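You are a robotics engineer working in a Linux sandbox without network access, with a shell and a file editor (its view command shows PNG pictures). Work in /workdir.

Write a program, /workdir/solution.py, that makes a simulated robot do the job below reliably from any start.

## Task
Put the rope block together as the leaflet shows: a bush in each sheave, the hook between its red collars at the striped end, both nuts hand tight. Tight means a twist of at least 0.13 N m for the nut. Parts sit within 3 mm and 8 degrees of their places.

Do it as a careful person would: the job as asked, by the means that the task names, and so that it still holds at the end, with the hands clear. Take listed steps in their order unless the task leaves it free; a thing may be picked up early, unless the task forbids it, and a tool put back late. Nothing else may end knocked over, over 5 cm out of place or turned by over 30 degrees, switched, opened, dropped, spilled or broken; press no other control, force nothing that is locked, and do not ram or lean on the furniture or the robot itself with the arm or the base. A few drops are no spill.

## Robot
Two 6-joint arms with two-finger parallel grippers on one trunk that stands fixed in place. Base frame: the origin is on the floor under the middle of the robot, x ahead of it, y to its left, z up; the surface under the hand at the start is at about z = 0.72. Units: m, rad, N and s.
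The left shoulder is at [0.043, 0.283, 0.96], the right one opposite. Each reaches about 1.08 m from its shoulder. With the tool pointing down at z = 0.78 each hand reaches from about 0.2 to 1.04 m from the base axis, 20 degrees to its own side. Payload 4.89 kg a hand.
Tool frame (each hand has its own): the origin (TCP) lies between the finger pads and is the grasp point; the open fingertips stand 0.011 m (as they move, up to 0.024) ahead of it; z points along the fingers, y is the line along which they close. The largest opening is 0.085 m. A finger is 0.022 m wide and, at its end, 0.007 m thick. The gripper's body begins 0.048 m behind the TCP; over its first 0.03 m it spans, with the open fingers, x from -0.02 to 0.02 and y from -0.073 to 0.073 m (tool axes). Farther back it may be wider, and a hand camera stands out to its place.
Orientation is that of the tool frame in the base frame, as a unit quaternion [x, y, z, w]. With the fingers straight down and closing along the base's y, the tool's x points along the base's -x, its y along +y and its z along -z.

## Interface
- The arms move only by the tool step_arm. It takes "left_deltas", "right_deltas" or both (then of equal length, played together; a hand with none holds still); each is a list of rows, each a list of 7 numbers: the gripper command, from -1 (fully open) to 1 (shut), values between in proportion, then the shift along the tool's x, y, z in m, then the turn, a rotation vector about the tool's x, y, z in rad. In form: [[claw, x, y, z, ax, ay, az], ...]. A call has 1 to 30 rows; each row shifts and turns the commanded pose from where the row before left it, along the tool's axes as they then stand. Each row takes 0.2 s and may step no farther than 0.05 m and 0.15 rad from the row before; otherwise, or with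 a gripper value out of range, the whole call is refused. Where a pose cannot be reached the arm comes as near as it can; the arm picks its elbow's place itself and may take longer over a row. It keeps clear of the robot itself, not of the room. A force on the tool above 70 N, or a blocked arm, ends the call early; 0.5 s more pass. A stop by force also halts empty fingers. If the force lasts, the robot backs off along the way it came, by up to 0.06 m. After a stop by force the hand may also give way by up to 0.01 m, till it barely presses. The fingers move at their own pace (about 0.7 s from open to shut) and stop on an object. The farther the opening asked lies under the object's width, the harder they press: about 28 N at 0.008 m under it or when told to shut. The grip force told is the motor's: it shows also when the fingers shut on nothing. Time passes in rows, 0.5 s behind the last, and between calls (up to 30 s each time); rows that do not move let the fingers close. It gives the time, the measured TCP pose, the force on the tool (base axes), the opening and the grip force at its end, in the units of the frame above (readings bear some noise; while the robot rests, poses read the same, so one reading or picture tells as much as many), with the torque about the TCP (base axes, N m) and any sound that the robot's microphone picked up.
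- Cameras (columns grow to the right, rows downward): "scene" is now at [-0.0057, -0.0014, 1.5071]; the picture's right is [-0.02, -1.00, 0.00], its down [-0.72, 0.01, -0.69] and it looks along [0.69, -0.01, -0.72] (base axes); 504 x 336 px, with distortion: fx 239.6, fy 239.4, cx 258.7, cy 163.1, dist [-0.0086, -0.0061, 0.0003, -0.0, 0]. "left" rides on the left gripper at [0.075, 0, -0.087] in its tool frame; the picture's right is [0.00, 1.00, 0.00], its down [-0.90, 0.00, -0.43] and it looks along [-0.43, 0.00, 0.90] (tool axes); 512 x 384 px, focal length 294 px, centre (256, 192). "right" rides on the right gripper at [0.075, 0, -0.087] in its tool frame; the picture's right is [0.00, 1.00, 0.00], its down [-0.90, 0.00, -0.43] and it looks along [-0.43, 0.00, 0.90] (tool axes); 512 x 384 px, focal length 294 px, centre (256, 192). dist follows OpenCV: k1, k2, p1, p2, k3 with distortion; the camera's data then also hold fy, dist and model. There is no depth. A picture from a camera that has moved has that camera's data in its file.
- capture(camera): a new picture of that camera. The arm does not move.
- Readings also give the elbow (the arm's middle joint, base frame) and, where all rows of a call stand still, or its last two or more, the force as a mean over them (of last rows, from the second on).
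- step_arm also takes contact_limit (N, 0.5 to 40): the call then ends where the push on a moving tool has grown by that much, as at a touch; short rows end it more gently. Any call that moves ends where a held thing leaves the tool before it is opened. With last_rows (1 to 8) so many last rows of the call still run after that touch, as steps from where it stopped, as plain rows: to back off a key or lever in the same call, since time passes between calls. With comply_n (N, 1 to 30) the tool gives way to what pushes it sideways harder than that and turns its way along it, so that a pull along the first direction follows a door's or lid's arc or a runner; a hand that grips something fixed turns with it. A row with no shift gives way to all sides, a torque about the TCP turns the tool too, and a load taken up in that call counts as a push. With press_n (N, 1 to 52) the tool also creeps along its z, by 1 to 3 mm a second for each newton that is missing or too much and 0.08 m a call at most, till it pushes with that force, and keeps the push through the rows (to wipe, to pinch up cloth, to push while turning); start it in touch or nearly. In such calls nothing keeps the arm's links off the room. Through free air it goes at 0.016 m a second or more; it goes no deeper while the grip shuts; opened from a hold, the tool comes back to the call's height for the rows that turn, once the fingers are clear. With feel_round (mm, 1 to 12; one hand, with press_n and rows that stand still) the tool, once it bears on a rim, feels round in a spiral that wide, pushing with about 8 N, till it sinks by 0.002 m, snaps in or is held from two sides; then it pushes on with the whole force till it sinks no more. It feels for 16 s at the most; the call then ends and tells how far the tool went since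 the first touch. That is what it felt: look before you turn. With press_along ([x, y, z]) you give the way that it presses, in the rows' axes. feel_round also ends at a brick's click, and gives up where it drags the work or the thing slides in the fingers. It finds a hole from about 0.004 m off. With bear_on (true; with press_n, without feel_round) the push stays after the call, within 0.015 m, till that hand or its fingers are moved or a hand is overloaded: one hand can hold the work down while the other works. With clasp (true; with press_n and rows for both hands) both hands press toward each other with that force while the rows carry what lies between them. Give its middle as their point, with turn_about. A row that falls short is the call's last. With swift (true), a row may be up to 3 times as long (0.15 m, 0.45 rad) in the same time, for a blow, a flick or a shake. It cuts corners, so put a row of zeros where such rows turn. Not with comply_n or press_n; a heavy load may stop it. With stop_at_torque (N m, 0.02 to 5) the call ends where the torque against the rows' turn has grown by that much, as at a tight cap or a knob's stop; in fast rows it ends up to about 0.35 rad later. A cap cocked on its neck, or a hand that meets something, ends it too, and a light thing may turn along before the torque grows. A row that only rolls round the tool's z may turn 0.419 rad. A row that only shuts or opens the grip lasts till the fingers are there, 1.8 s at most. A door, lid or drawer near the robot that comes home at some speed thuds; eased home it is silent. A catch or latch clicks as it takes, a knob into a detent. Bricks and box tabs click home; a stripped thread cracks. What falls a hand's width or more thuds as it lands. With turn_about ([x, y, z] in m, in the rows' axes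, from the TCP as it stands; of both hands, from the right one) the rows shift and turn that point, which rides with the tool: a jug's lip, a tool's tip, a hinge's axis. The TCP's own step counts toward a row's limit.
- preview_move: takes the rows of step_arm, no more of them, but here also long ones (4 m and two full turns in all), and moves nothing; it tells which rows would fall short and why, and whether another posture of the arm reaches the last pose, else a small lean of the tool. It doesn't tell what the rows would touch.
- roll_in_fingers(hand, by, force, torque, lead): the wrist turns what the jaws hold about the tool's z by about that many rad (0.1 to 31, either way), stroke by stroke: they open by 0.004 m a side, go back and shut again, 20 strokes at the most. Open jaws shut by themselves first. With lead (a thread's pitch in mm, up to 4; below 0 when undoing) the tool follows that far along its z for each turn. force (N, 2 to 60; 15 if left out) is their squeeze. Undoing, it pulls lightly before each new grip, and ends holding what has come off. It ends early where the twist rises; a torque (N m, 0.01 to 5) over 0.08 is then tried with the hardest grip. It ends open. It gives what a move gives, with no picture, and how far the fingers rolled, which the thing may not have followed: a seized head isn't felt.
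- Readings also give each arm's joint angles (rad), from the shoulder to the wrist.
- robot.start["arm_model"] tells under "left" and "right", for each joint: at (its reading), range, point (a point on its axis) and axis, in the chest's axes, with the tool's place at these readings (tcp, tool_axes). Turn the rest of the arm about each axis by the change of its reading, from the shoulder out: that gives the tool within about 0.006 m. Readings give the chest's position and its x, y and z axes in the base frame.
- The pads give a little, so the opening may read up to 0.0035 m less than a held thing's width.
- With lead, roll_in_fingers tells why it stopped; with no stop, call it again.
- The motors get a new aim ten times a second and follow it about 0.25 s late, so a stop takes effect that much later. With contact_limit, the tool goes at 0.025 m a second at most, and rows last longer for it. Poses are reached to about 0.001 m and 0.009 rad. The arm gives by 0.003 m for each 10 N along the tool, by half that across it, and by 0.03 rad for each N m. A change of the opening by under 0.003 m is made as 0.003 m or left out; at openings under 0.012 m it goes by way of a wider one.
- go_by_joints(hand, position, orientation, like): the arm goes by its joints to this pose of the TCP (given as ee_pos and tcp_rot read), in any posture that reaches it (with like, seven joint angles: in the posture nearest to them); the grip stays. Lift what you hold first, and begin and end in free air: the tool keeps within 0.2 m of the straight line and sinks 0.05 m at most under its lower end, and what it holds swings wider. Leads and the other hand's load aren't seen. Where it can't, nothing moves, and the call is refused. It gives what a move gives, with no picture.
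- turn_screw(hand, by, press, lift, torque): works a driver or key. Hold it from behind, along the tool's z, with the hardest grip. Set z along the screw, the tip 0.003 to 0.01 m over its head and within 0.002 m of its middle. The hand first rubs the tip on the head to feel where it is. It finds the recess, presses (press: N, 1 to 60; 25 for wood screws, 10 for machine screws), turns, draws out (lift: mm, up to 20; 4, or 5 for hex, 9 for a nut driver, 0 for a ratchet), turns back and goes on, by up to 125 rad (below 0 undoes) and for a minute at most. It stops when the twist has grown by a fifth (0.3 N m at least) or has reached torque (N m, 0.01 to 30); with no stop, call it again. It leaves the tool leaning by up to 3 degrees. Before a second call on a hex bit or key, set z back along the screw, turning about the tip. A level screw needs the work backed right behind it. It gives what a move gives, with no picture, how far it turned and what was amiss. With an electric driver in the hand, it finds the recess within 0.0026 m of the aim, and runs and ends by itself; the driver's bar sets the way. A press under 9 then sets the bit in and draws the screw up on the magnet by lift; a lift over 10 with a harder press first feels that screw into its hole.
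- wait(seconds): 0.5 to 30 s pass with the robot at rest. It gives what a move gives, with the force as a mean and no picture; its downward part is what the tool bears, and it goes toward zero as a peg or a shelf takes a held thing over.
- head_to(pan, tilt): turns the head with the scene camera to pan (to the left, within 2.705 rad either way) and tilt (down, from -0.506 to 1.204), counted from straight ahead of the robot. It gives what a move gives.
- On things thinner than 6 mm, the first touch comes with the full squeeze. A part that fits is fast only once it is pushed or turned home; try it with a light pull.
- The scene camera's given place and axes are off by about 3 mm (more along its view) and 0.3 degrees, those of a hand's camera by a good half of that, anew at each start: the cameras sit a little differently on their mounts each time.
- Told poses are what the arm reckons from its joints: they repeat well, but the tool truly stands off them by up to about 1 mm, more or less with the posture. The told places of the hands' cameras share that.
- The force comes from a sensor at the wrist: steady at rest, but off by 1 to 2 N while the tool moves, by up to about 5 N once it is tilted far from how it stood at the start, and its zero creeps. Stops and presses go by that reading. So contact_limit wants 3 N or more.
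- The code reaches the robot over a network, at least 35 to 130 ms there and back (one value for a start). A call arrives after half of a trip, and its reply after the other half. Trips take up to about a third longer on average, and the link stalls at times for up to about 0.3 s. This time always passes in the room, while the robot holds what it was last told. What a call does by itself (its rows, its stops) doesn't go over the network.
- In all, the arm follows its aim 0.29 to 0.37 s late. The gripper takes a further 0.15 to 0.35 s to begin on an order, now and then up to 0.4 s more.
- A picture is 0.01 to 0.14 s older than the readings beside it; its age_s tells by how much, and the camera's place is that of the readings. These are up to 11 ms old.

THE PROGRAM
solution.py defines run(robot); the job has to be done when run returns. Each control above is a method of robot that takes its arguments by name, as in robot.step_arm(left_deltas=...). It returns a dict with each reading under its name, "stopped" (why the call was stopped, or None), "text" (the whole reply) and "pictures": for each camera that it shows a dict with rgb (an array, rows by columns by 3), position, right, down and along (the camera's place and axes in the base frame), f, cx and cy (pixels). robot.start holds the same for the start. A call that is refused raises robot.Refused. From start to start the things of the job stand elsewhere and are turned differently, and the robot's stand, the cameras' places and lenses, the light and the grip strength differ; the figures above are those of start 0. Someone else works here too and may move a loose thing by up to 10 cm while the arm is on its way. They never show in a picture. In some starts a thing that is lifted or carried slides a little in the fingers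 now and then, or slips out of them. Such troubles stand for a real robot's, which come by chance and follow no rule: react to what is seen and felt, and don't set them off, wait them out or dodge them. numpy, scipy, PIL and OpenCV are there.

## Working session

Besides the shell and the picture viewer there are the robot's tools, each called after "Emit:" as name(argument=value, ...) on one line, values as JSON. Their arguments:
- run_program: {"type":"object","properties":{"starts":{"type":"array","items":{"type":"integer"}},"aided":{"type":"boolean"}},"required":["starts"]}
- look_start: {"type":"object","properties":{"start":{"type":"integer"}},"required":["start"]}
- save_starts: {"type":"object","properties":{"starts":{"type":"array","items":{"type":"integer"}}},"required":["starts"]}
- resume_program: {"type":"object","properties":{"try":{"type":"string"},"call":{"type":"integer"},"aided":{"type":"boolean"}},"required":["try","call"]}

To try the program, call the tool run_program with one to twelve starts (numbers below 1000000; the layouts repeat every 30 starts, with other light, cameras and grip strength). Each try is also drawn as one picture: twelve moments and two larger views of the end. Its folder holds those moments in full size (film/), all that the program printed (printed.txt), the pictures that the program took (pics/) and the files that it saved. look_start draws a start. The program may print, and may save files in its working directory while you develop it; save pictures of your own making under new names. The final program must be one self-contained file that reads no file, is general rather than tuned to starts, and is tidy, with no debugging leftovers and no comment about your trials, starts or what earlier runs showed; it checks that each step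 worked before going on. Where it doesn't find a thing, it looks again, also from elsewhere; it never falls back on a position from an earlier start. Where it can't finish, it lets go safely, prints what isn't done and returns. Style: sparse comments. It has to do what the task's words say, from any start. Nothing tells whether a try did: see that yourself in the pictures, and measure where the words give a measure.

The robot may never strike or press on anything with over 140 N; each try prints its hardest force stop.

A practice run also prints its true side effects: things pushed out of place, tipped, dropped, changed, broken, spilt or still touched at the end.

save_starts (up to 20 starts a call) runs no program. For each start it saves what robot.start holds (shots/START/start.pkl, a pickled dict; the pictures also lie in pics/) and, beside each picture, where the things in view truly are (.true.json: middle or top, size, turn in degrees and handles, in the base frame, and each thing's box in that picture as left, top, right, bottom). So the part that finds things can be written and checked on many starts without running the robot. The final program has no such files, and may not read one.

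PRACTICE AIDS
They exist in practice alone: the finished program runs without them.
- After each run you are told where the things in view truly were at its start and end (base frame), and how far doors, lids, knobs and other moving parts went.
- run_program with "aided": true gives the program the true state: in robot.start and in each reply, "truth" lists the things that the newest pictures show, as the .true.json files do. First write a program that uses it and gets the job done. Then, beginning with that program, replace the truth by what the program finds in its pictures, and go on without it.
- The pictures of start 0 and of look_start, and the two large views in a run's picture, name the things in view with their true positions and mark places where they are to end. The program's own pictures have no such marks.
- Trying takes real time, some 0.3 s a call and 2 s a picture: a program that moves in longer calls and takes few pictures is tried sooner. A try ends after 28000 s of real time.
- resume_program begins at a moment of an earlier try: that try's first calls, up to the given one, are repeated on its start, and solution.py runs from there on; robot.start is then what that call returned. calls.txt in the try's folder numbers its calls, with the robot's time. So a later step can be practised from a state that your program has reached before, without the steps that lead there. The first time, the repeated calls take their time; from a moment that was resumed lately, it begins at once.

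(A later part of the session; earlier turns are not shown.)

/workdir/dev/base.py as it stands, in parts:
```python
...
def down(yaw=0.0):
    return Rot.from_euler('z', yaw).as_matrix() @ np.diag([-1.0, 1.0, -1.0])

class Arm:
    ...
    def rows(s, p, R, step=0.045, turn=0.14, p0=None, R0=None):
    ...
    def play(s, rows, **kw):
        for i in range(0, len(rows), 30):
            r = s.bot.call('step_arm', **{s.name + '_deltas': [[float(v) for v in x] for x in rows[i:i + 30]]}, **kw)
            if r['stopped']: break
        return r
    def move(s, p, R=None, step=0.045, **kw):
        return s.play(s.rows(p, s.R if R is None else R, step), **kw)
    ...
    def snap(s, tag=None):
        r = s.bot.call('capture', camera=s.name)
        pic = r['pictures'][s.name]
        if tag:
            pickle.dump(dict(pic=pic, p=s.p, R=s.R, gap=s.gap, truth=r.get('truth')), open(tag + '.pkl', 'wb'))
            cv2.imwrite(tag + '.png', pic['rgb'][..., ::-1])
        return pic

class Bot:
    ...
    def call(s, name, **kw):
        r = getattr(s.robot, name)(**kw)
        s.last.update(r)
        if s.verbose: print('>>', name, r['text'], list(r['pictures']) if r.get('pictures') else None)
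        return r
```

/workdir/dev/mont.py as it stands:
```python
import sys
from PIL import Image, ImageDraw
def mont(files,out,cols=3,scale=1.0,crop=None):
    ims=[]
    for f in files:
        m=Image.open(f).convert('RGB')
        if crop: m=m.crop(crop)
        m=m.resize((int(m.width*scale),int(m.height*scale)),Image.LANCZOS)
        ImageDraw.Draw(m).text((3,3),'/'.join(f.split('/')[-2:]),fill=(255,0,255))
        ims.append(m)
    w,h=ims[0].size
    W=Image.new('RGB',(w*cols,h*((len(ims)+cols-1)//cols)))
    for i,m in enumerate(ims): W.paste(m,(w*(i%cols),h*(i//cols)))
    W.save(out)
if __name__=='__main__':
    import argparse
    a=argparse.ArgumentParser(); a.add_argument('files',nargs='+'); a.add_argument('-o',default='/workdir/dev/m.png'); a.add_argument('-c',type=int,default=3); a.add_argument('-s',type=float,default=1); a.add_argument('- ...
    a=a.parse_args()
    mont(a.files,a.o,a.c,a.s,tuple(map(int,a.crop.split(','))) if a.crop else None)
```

View /workdir/dev/a.png

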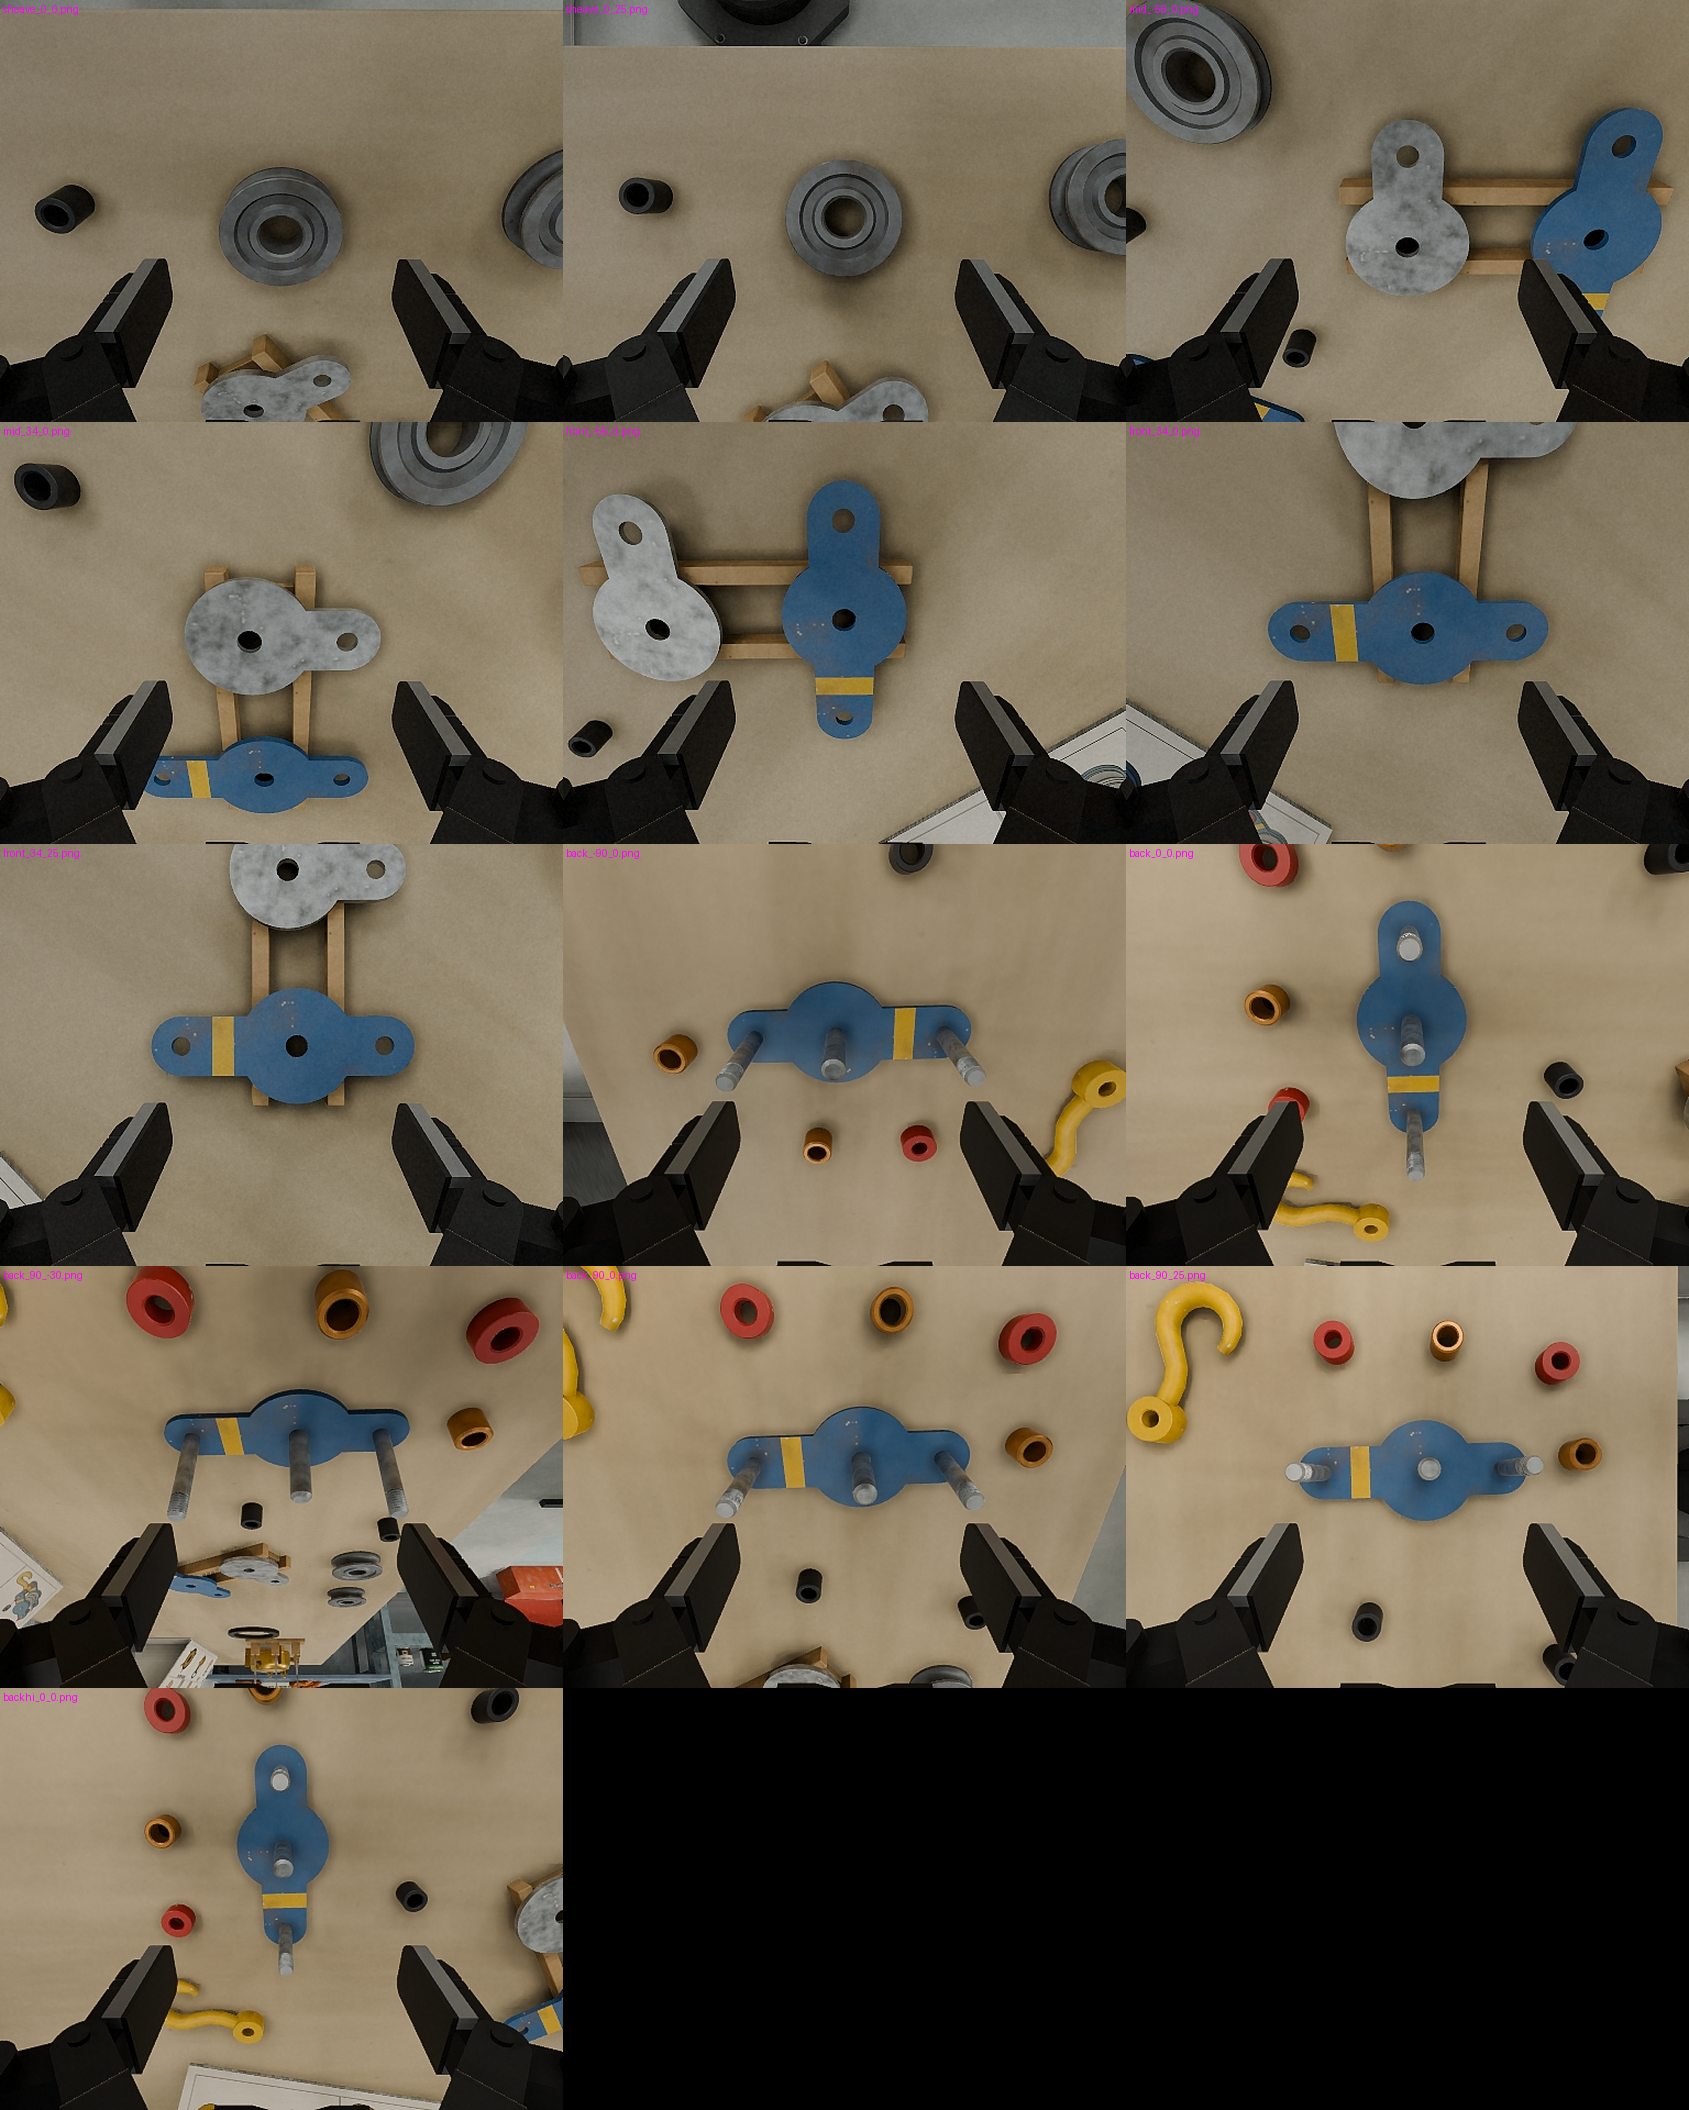

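View /workdir/dev/m.png

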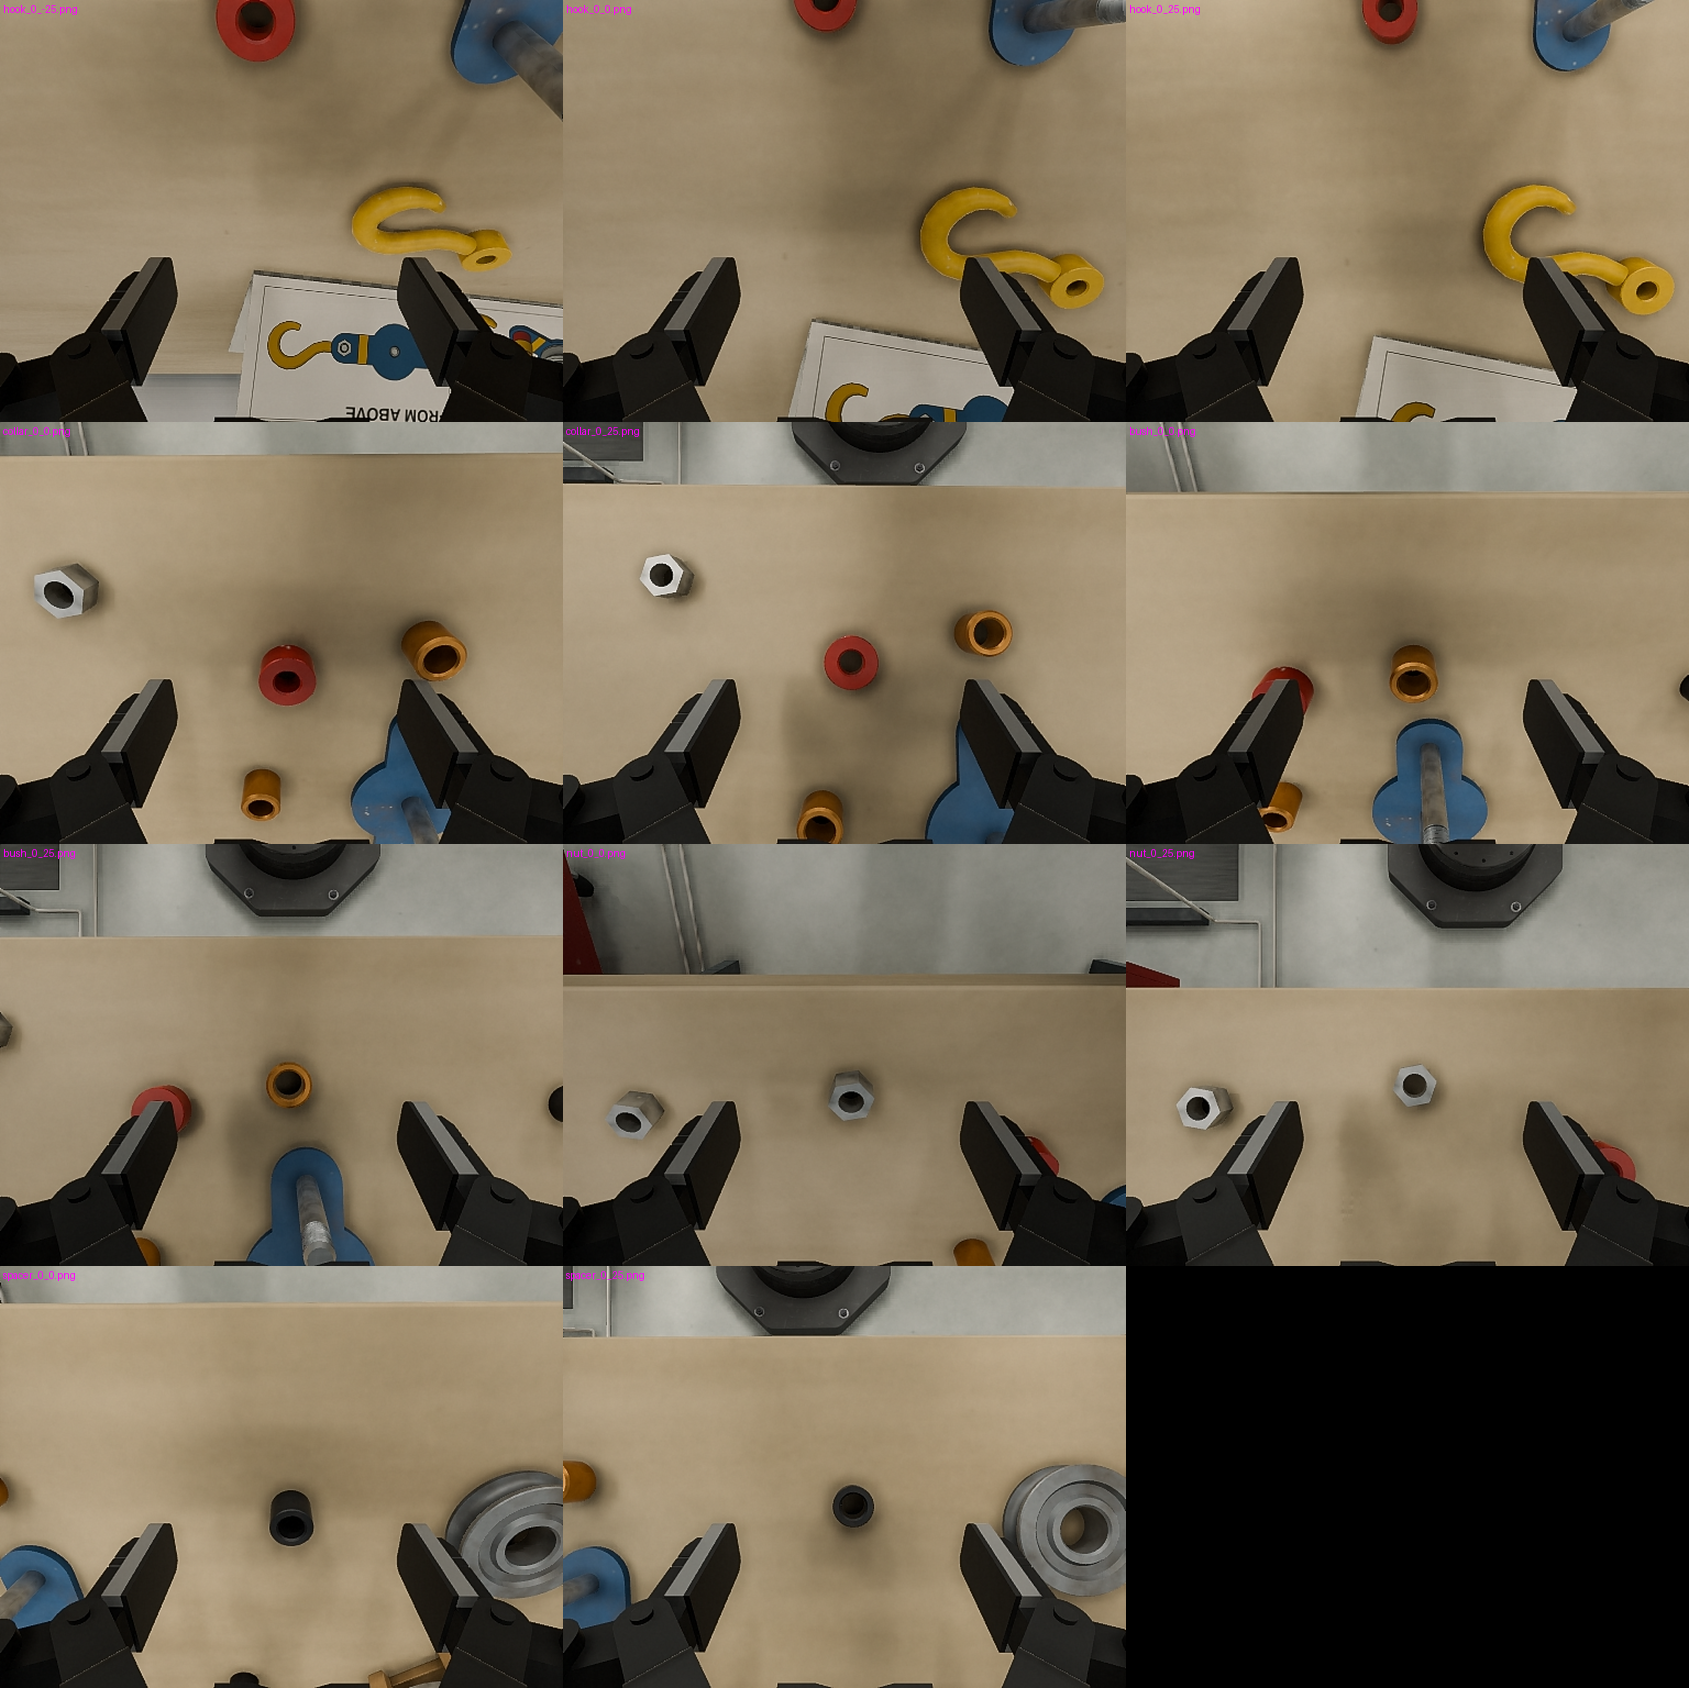

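```bash
cd /workdir; cat > dev/util.py <<'E'
import numpy as np, cv2, pickle
def load(f): return pickle.load(open(f,'rb'))
def proj(pic,P):
    d=np.asarray(P)-pic['position']
    z=d@pic['along']
    return np.stack([pic['cx']+pic['f']*(d@pic['right'])/z, pic['cy']+pic['f']*(d@pic['down'])/z],-1)
def rect(pic,c,yaw,w,h,res=0.0002,grid=0.01):
    xs=np.arange(-w/2,w/2+1e-9,res); ys=np.arange(h/2,-h/2-1e-9,-res)
    X,Y=np.meshgrid(xs,ys); ca,sa=np.cos(np.radians(yaw)),np.sin(np.radians(yaw))
    P=np.stack([c[0]+ca*X-sa*Y,c[1]+sa*X+ca*Y,np.full_like(X,c[2])],-1)
    uv=(proj(pic,P)-0.5).astype(np.float32)
    im=cv2.remap(pic['rgb'],uv[...,0],uv[...,1],cv2.INTER_CUBIC)
    im=np.clip(255*(im/255.)**0.7,0,255).astype(np.uint8)
    if grid:
        for gx in np.arange(-int(w/2/grid),int(w/2/grid)+1)*grid:
            for gy in np.arange(-int(h/2/grid),int(h/2/grid)+1)*grid:
                cv2.circle(im,(int(round((gx+w/2)/res)),int(round((h/2-gy)/res))),1,(255,0,255) if abs(gx)+abs(gy)>1e-6 else (0,255,0),-1)
    return im
def tile(ims,out,cols):
    h=max(i.shape[0] for i in ims); w=max(i.shape[1] for i in ims)
    W=np.zeros((h*((len(ims)+cols-1)//cols),w*cols,3),np.uint8)
    for i,m in enumerate(ims): W[h*(i//cols):h*(i//cols)+m.shape[0],w*(i%cols):w*(i%cols)+m.shape[1]]=m
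    cv2.imwrite(out,W[...,::-1])
E
cat > dev/t.py <<'E'
from util import *
D='/workdir/runs/005_start0/'
g=lambda n:load(D+n+'.pkl')['pic']
tile([rect(g('front_34_25'),[0.837,0.249,0.738],-56,0.16,0.08),
rect(g('mid_34_0'),[0.743,0.209,0.738],-56,0.16,0.08),
rect(g('back_90_25'),[0.713,-0.013,0.724],2,0.16,0.08),
rect(g('back_90_25'),[0.713,-0.013,0.78],2,0.16,0.08),
rect(g('back_90_25'),[0.88,0,0.731],-117,0.16,0.08),
rect(g('hook_0_25'),[0.88,0,0.734],-117,0.16,0.08)],'/workdir/dev/a.png',2)
tile([rect(g('sheave_0_25'),[0.628,0.212,0.736],0,0.07,0.07,0.00014,0.005),
rect(g('collar_0_25'),[0.619,-0.082,0.732],0,0.035,0.035,0.00007,0.005),
rect(g('bush_0_25'),[0.606,-0.024,0.737],0,0.035,0.035,0.00007,0.005),
rect(g('spacer_0_25'),[0.617,0.11,0.737],0,0.035,0.035,0.00007,0.005),
rect(g('nut_0_25'),[0.581,-0.167,0.731],71,0.035,0.035,0.00007,0.005),
cv2.resize(g('back_90_-30')['rgb'][100:250,130:380],None,fx=2,fy=2,interpolation=cv2.INTER_CUBIC)],'/workdir/dev/m.png',3)
E
cd dev; python3 t.py
```

```text
(no output)
```

View /workdir/dev/a.png

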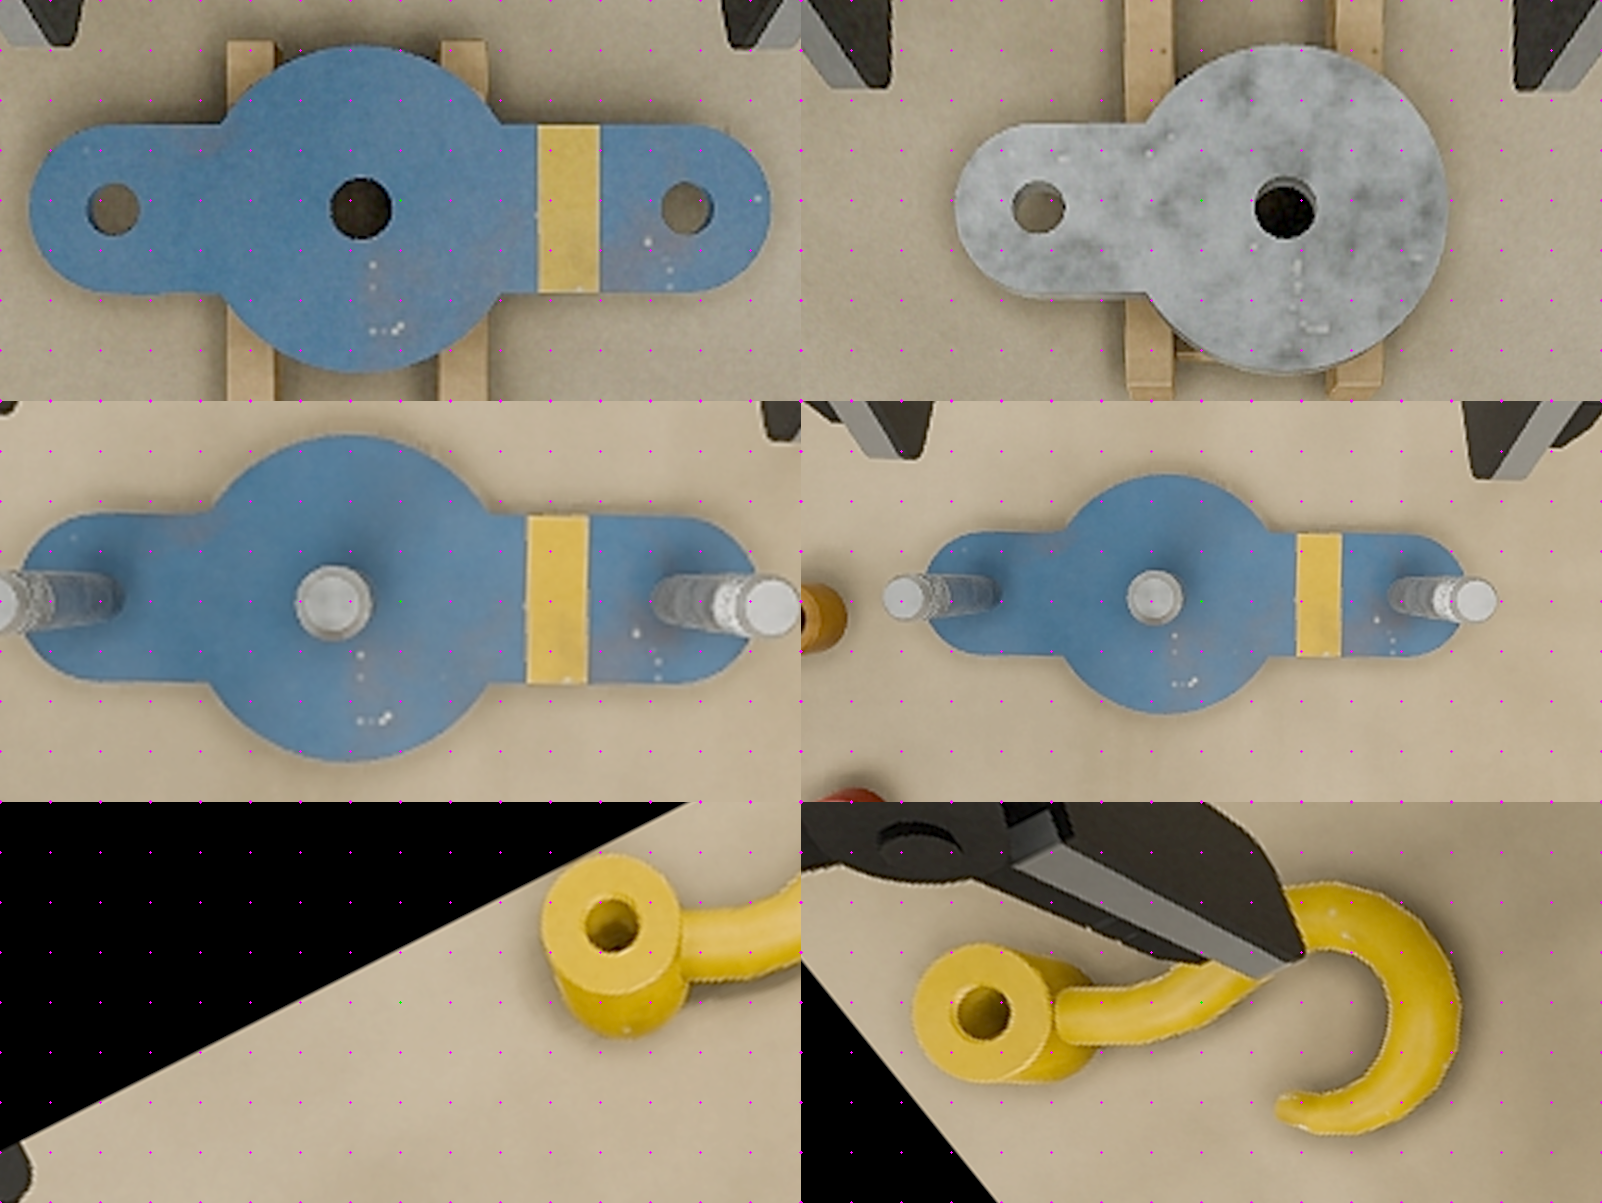

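View /workdir/dev/m.png

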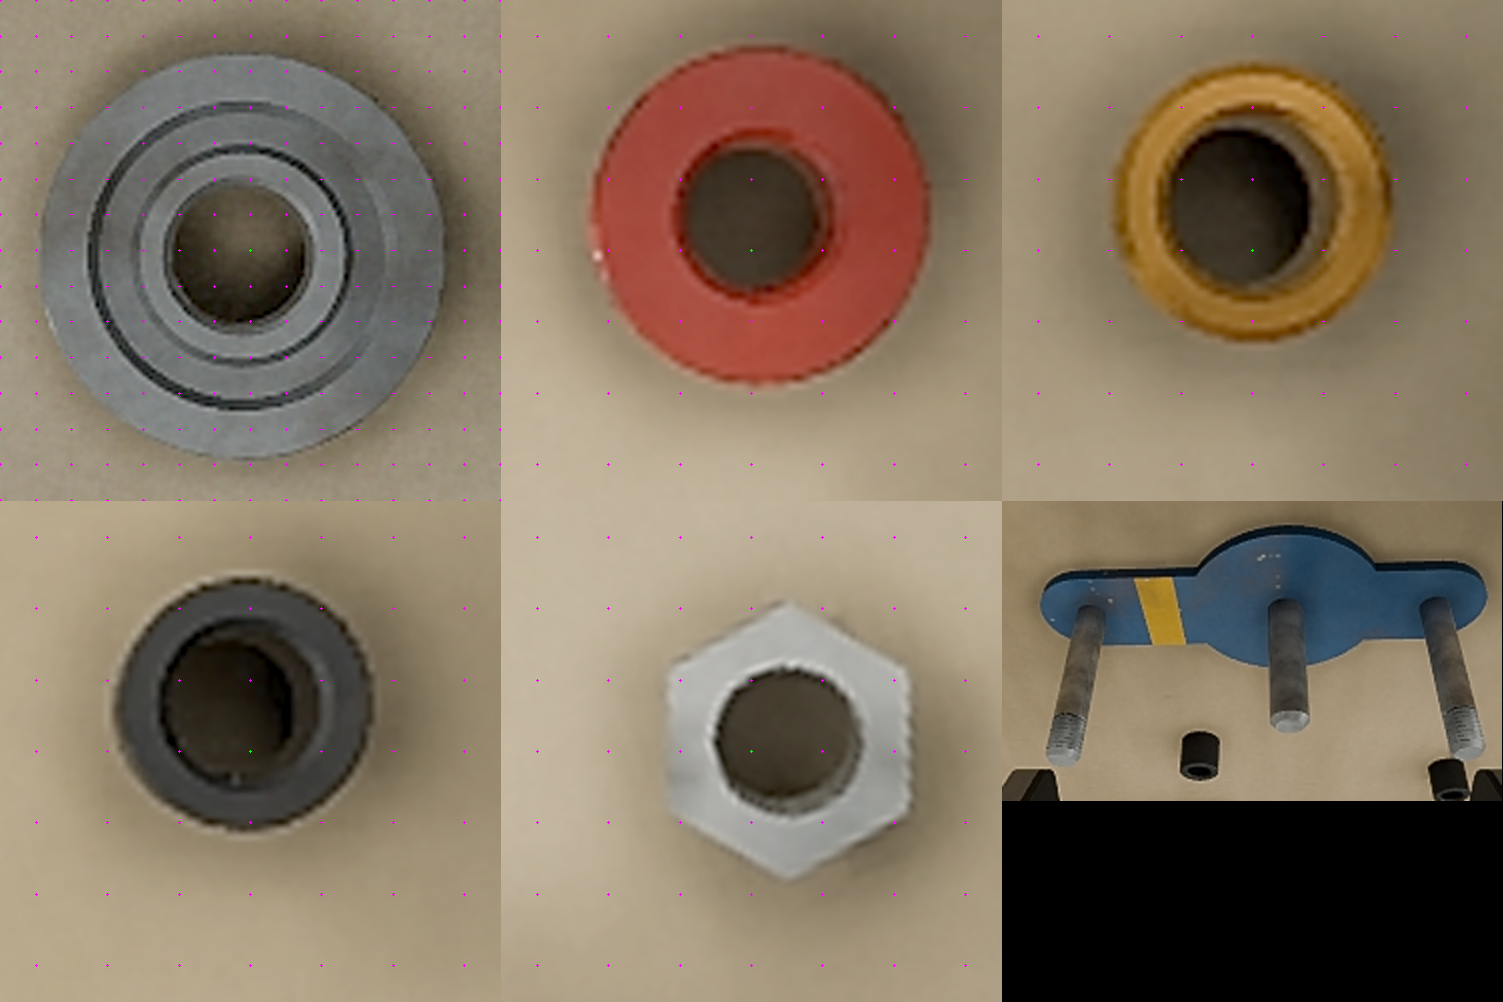

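```bash
cd /workdir; cat > dev/reach.py <<'E'
import json,numpy as np
for s in range(30):
    th={}
    for c in ['scene','left','right']:
        for t in json.load(open(f'/workdir/shots/{s}/pics/000_{c}.true.json'))['things']:
            th[(t['name'],tuple(t['centre']))]=t
    b=[t for t in th.values() if t['name']=='back cheek'][0]
    u=np.array([np.cos(np.radians(b['yaw'])),np.sin(np.radians(b['yaw']))]); c=np.array(b['centre'][:2])-0.008*u
    L=np.array([0.06,0.42]);R=np.array([0.06,-0.42])
    d=lambda p:(np.linalg.norm(p-L),np.linalg.norm(p-R))
    pins=[c-0.05*u,c,c+0.066*u]
    pin={'long spacer':[0],'bronze bush':[1],'hook collar':[2],'sheave':[1],'middle plate':[1],'front cheek':[1],'hook':[2],'nut':[0,2]}
    out=[]
    for t in th.values():
        if t['name'] in pin:
            p=np.array(t['centre'][:2])
            w=min(max([d(p)[h]]+[d(pins[i])[h] for i in pin[t['name']]]) for h in (0,1))
            if w>0.87: out.append(f"{t['name']}:{w:.3f}")
    print(s,np.round(c,2),b['yaw'],np.round(d(c),3),out)
E
python3 dev/reach.py; python3 dev/mont.py shots/{1,2,3,4,5,6,7,8,9,10}/pics/000_{left,right}.png -c 4 -s 0.8
cat > dev/e3.py <<'E'
def run(robot):
    b = Bot(robot)
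    L, R = b.L, b.Rt
    def show(tag): print(tag, b.last['t'], R.p, np.round(Rot.from_matrix(down().T@R.R).as_rotvec(),4), R.force, R.gap, b.last['stopped'])
    R.move(np.array([0.62,-0.35,0.85]), down()); show('moved')
    for i in range(4): R.play([[-1,0,0,0,0,0,0]]); show('zero')
    for i in range(3): b.call('wait',seconds=0.5); show('wait')
    for i in range(8): R.play([[-1,0.0002,0,0,0,0,0]]); show('x-0.2')
    for i in range(8): R.play([[-1,0,0.0003,0,0,0,0]]); show('y+0.3')
    for i in range(5): R.play([[-1,0,0,0.005,0,0,0]]); show('z-5')
    for i in range(5): R.play([[-1,0,0,-0.005,0,0,0]]); show('z+5')
    for i in range(3): R.play([[-1,0,0,0,0,0,0]]*4); show('zero4')
    for i in range(3): R.play([[-1,0,0,0.002,0,0,0]]*5,contact_limit=5); show('cl')
    for i in range(3): R.play([[-1,0,0,0,0,0,0.003]]); show('rot')
    for c in (-1,-0.5,0,0.3,0.5,0.8,1):
        R.claw=c; R.play([[c,0,0,0,0,0,0]]); show(f'claw {c}')
        R.snap(f'claw{c}')
    for c in (1,0.5,0.3,-0.35,-0.55,-1):
        R.claw=c; R.play([[c,0,0,0,0,0,0]])
        z=0.72+0.035
        R.move(np.array([0.62,-0.35,z]), down())
        r=R.play([[c,0,0,0.001,0,0,0]]*30,contact_limit=4); show(f'touch {c}')
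        R.move(np.array([0.62,-0.35,z]), down())
    print(r['text'])
    print(b.robot.preview_move(right_deltas=R.rows(np.array([0.8,0.2,0.8]),down(),step=0.045)))
E
cat dev/base.py dev/e3.py > solution.py
```

```text
0 [ 0.71 -0.01] 2.0 [0.777 0.763] []
1 [0.68 0.03] 83.0 [0.731 0.764] []
2 [ 0.65 -0.14] -5.0 [0.819 0.654] []
3 [ 0.7  -0.16] 178.0 [0.865 0.689] []
4 [ 0.68 -0.05] -59.0 [0.78  0.719] []
5 [ 0.67 -0.  ] 117.0 [0.745 0.741] ['long spacer:0.883', 'hook collar:0.883']
6 [ 0.64 -0.05] 12.0 [0.745 0.688] []
7 [0.73 0.  ] -92.0 [0.79  0.795] []
8 [ 0.63 -0.01] -115.0 [0.719 0.704] []
9 [0.69 0.05] -167.0 [0.725 0.786] ['long spacer:0.881']
10 [ 0.76 -0.07] 46.0 [0.856 0.785] []
11 [0.8  0.19] -43.0 [0.776 0.964] ['hook:0.917', 'nut:0.933']
12 [0.71 0.33] -43.0 [0.656 0.993] ['long spacer:0.885']
13 [0.81 0.08] 84.0 [0.817 0.9  ] ['bronze bush:0.900', 'hook collar:0.871', 'hook:0.943', 'nut:0.873']
14 [0.69 0.05] -63.0 [0.734 0.79 ] []
15 [0.74 0.01] 166.0 [0.794 0.804] []
16 [0.83 0.07] 169.0 [0.843 0.912] ['long spacer:0.892', 'long spacer:0.892', 'nut:0.892', 'nut:0.948']
17 [ 0.69 -0.01] -19.0 [0.762 0.753] []
18 [0.65 0.07] -12.0 [0.686 0.77 ] []
19 [0.7  0.08] 1.0 [0.725 0.815] ['long spacer:0.878']
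20 [0.66 0.04] 1.0 [0.712 0.753] []
21 [0.71 0.16] 52.0 [0.702 0.87 ] ['hook:0.935', 'nut:0.895']
22 [ 0.76 -0.11] 12.0 [0.881 0.768] ['middle plate:0.881', 'front cheek:0.881']
23 [0.78 0.08] -65.0 [0.795 0.875] ['nut:0.885', 'nut:0.885']
24 [ 0.73 -0.04] 57.0 [0.815 0.768] []
25 [ 0.69 -0.08] 11.0 [0.802 0.713] ['long spacer:0.884']
26 [ 0.7  -0.05] -152.0 [0.797 0.741] []
27 [ 0.65 -0.  ] -109.0 [0.726 0.723] []
28 [ 0.69 -0.01] 1.0 [0.761 0.752] []
29 [0.75 0.12] -124.0 [0.751 0.875] ['long spacer:0.897', 'nut:0.923']
```

View /workdir/dev/m.png

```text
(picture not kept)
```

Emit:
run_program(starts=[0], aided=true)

```text
start 0: the program ran to its end; ended at 107 s after 82 calls; force stops 0; side effects: none; picture: runs/006_start0/film.png
truly, at the start (base frame, m): back cheek middle [0.713, -0.013, 0.75], turned 2.0 degrees; middle plate middle [0.743, 0.209, 0.736], turned -56.0 degrees; front cheek middle [0.837, 0.249, 0.736], turned -56.0 degrees; sheave middle [0.628, 0.212, 0.728], turned 75.0 degrees; bronze bush middle [0.606, -0.024, 0.728], turned -109.0 degrees; long spacer middle [0.741, 0.083, 0.728], turned -61.0 degrees; hook collar middle [0.619, -0.082, 0.726], turned -101.0 degrees; sheave middle [0.617, 0.351, 0.728], turned 4.0 degrees; bronze bush middle [0.691, -0.096, 0.728], turned -66.0 degrees; long spacer middle [0.617, 0.11, 0.728], turned 164.0 degrees; hook collar middle [0.763, -0.096, 0.726], turned -94.0 degrees; hook middle [0.86, -0.085, 0.727], turned -114.0 degrees; nut middle [0.581, -0.167, 0.725], turned 71.0 degrees; nut middle [0.591, -0.262, 0.725], turned -70.0 degrees; plate rest middle [0.79, 0.228, 0.727], turned -56.0 degrees
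truly, at the end (base frame, m): back cheek middle [0.713, -0.013, 0.75], turned 2.0 degrees; middle plate middle [0.743, 0.209, 0.736], turned -56.0 degrees; front cheek middle [0.837, 0.249, 0.736], turned -56.0 degrees; sheave middle [0.628, 0.212, 0.728], turned 75.0 degrees; bronze bush middle [0.606, -0.024, 0.728], turned -109.0 degrees; long spacer middle [0.741, 0.083, 0.728], turned -61.0 degrees; hook collar middle [0.619, -0.082, 0.726], turned -101.0 degrees; sheave middle [0.617, 0.351, 0.728], turned 4.0 degrees; bronze bush middle [0.691, -0.096, 0.728], turned -66.0 degrees; long spacer middle [0.617, 0.11, 0.728], turned 164.0 degrees; hook collar middle [0.763, -0.096, 0.726], turned -94.0 degrees; hook middle [0.86, -0.085, 0.727], turned -114.0 degrees; nut middle [0.591, -0.262, 0.725], turned -70.0 degrees; plate rest middle [0.79, 0.228, 0.727], turned -56.0 degrees
 'right hand would fall short: row 13 (row 13: joint 3 at its end (1 is at the shoulder); short by 0.046 m and 0.0 rad; no clear posture reaches the last pose from here; it does with the tool turned by [0.367, -0.367, 0.0] rad about the base axes)', 'right hand would fall short': 'row 13 (row 13: joint 3 at its end (1 is at the shoulder); short by 0.046 m and 0.0 rad; no clear posture reaches the last pose from here; it does with the tool turned by [0.367, -0.367, 0.0] rad about the base axes)', 'truth': [{'name': 'back cheek', 'centre': [0.713, -0.013, 0.75], 'size': [0.15, 0.066, 0.06], 'yaw': 2.0, 'tilt': 0, 'foot_top_z': [0.72, 0.78]}, {'name': 'middle plate', 'centre': [0.743, 0.209, 0.736], 'size': [0.1, 0.066, 0.004], 'yaw': -56.0, 'tilt': 0, 'foot_top_z': [0.734, 0.738]}, {'name': 'front cheek', 'centre': [0.837, 0.249, 0.736], 'size': [0.15, 0.066, 0.004], 'yaw': -56.0, 'tilt':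 0, 'foot_top_z': [0.734, 0.738]}, {'name': 'sheave', 'centre': [0.628, 0.212, 0.728], 'size': [0.057, 0.057, 0.016], 'yaw': 75.0, 'tilt': 0, 'foot_top_z': [0.72, 0.736]}, {'name': 'bronze bush', 'centre': [0.606, -0.024, 0.728], 'size': [0.019, 0.019, 0.017], 'yaw': -109.0, 'tilt': 0, 'foot_top_z': [0.72, 0.737]}, {'name': 'long spacer', 'centre': [0.741, 0.083, 0.728], 'size': [0.017, 0.018, 0.017], 'yaw': -61.0, 'tilt': 0, 'foot_top_z': [0.72, 0.737]}, {'name': 'hook collar', 'centre': [0.619, -0.082, 0.726], 'size': [0.023, 0.024, 0.012], 'yaw': -101.0, 'tilt': 0, 'foot_top_z': [0.72, 0.732]}, {'name': 'sheave', 'centre': [0.617, 0.351, 0.728], 'size': [0.057, 0.057, 0.016], 'yaw': 4.0, 'tilt': 0, 'foot_top_z': [0.72, 0.736]}, {'name': 'bronze bush', 'centre': [0.691, -0.096, 0.728], 'size': [0.019, 0.019, 0.017], 'yaw': -66.0, 'tilt': 0, 'foot_top_z': [0.72, 0.737]}, {'name': 'long spacer', 'centre': [0.617, 0.11, 0.728], 'size': [0.017, 0.018, 0.017], 'yaw': 164.0, 'tilt': 0, 'foot_top_z': [0.72, 0.737]}, {'name': 'hook collar', 'centre': [0.763, -0.096, 0.726], 'size': [0.023, 0.024, 0.012], 'yaw': -94.0, 'tilt': 0, 'foot_top_z': [0.72, 0.732]}, {'name': 'hook', 'centre': [0.86, -0.085, 0.727], 'size': [0.112, 0.061, 0.019], 'yaw': -114.0, 'tilt': 0, 'foot_top_z': [0.718, 0.736]}, {'name': 'nut', 'centre': [0.591, -0.262, 0.725], 'size': [0.017, 0.02, 0.011], 'yaw': -70.0, 'tilt': 0, 'foot_top_z': [0.72, 0.731]}, {'name': 'plate rest', 'centre': [0.79, 0.228, 0.727], 'size': [0.054, 0.17, 0.014], 'yaw': -56.0, 'tilt': 0, 'foot_top_z': [0.72, 0.734]}], 'pictures': {}}
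```

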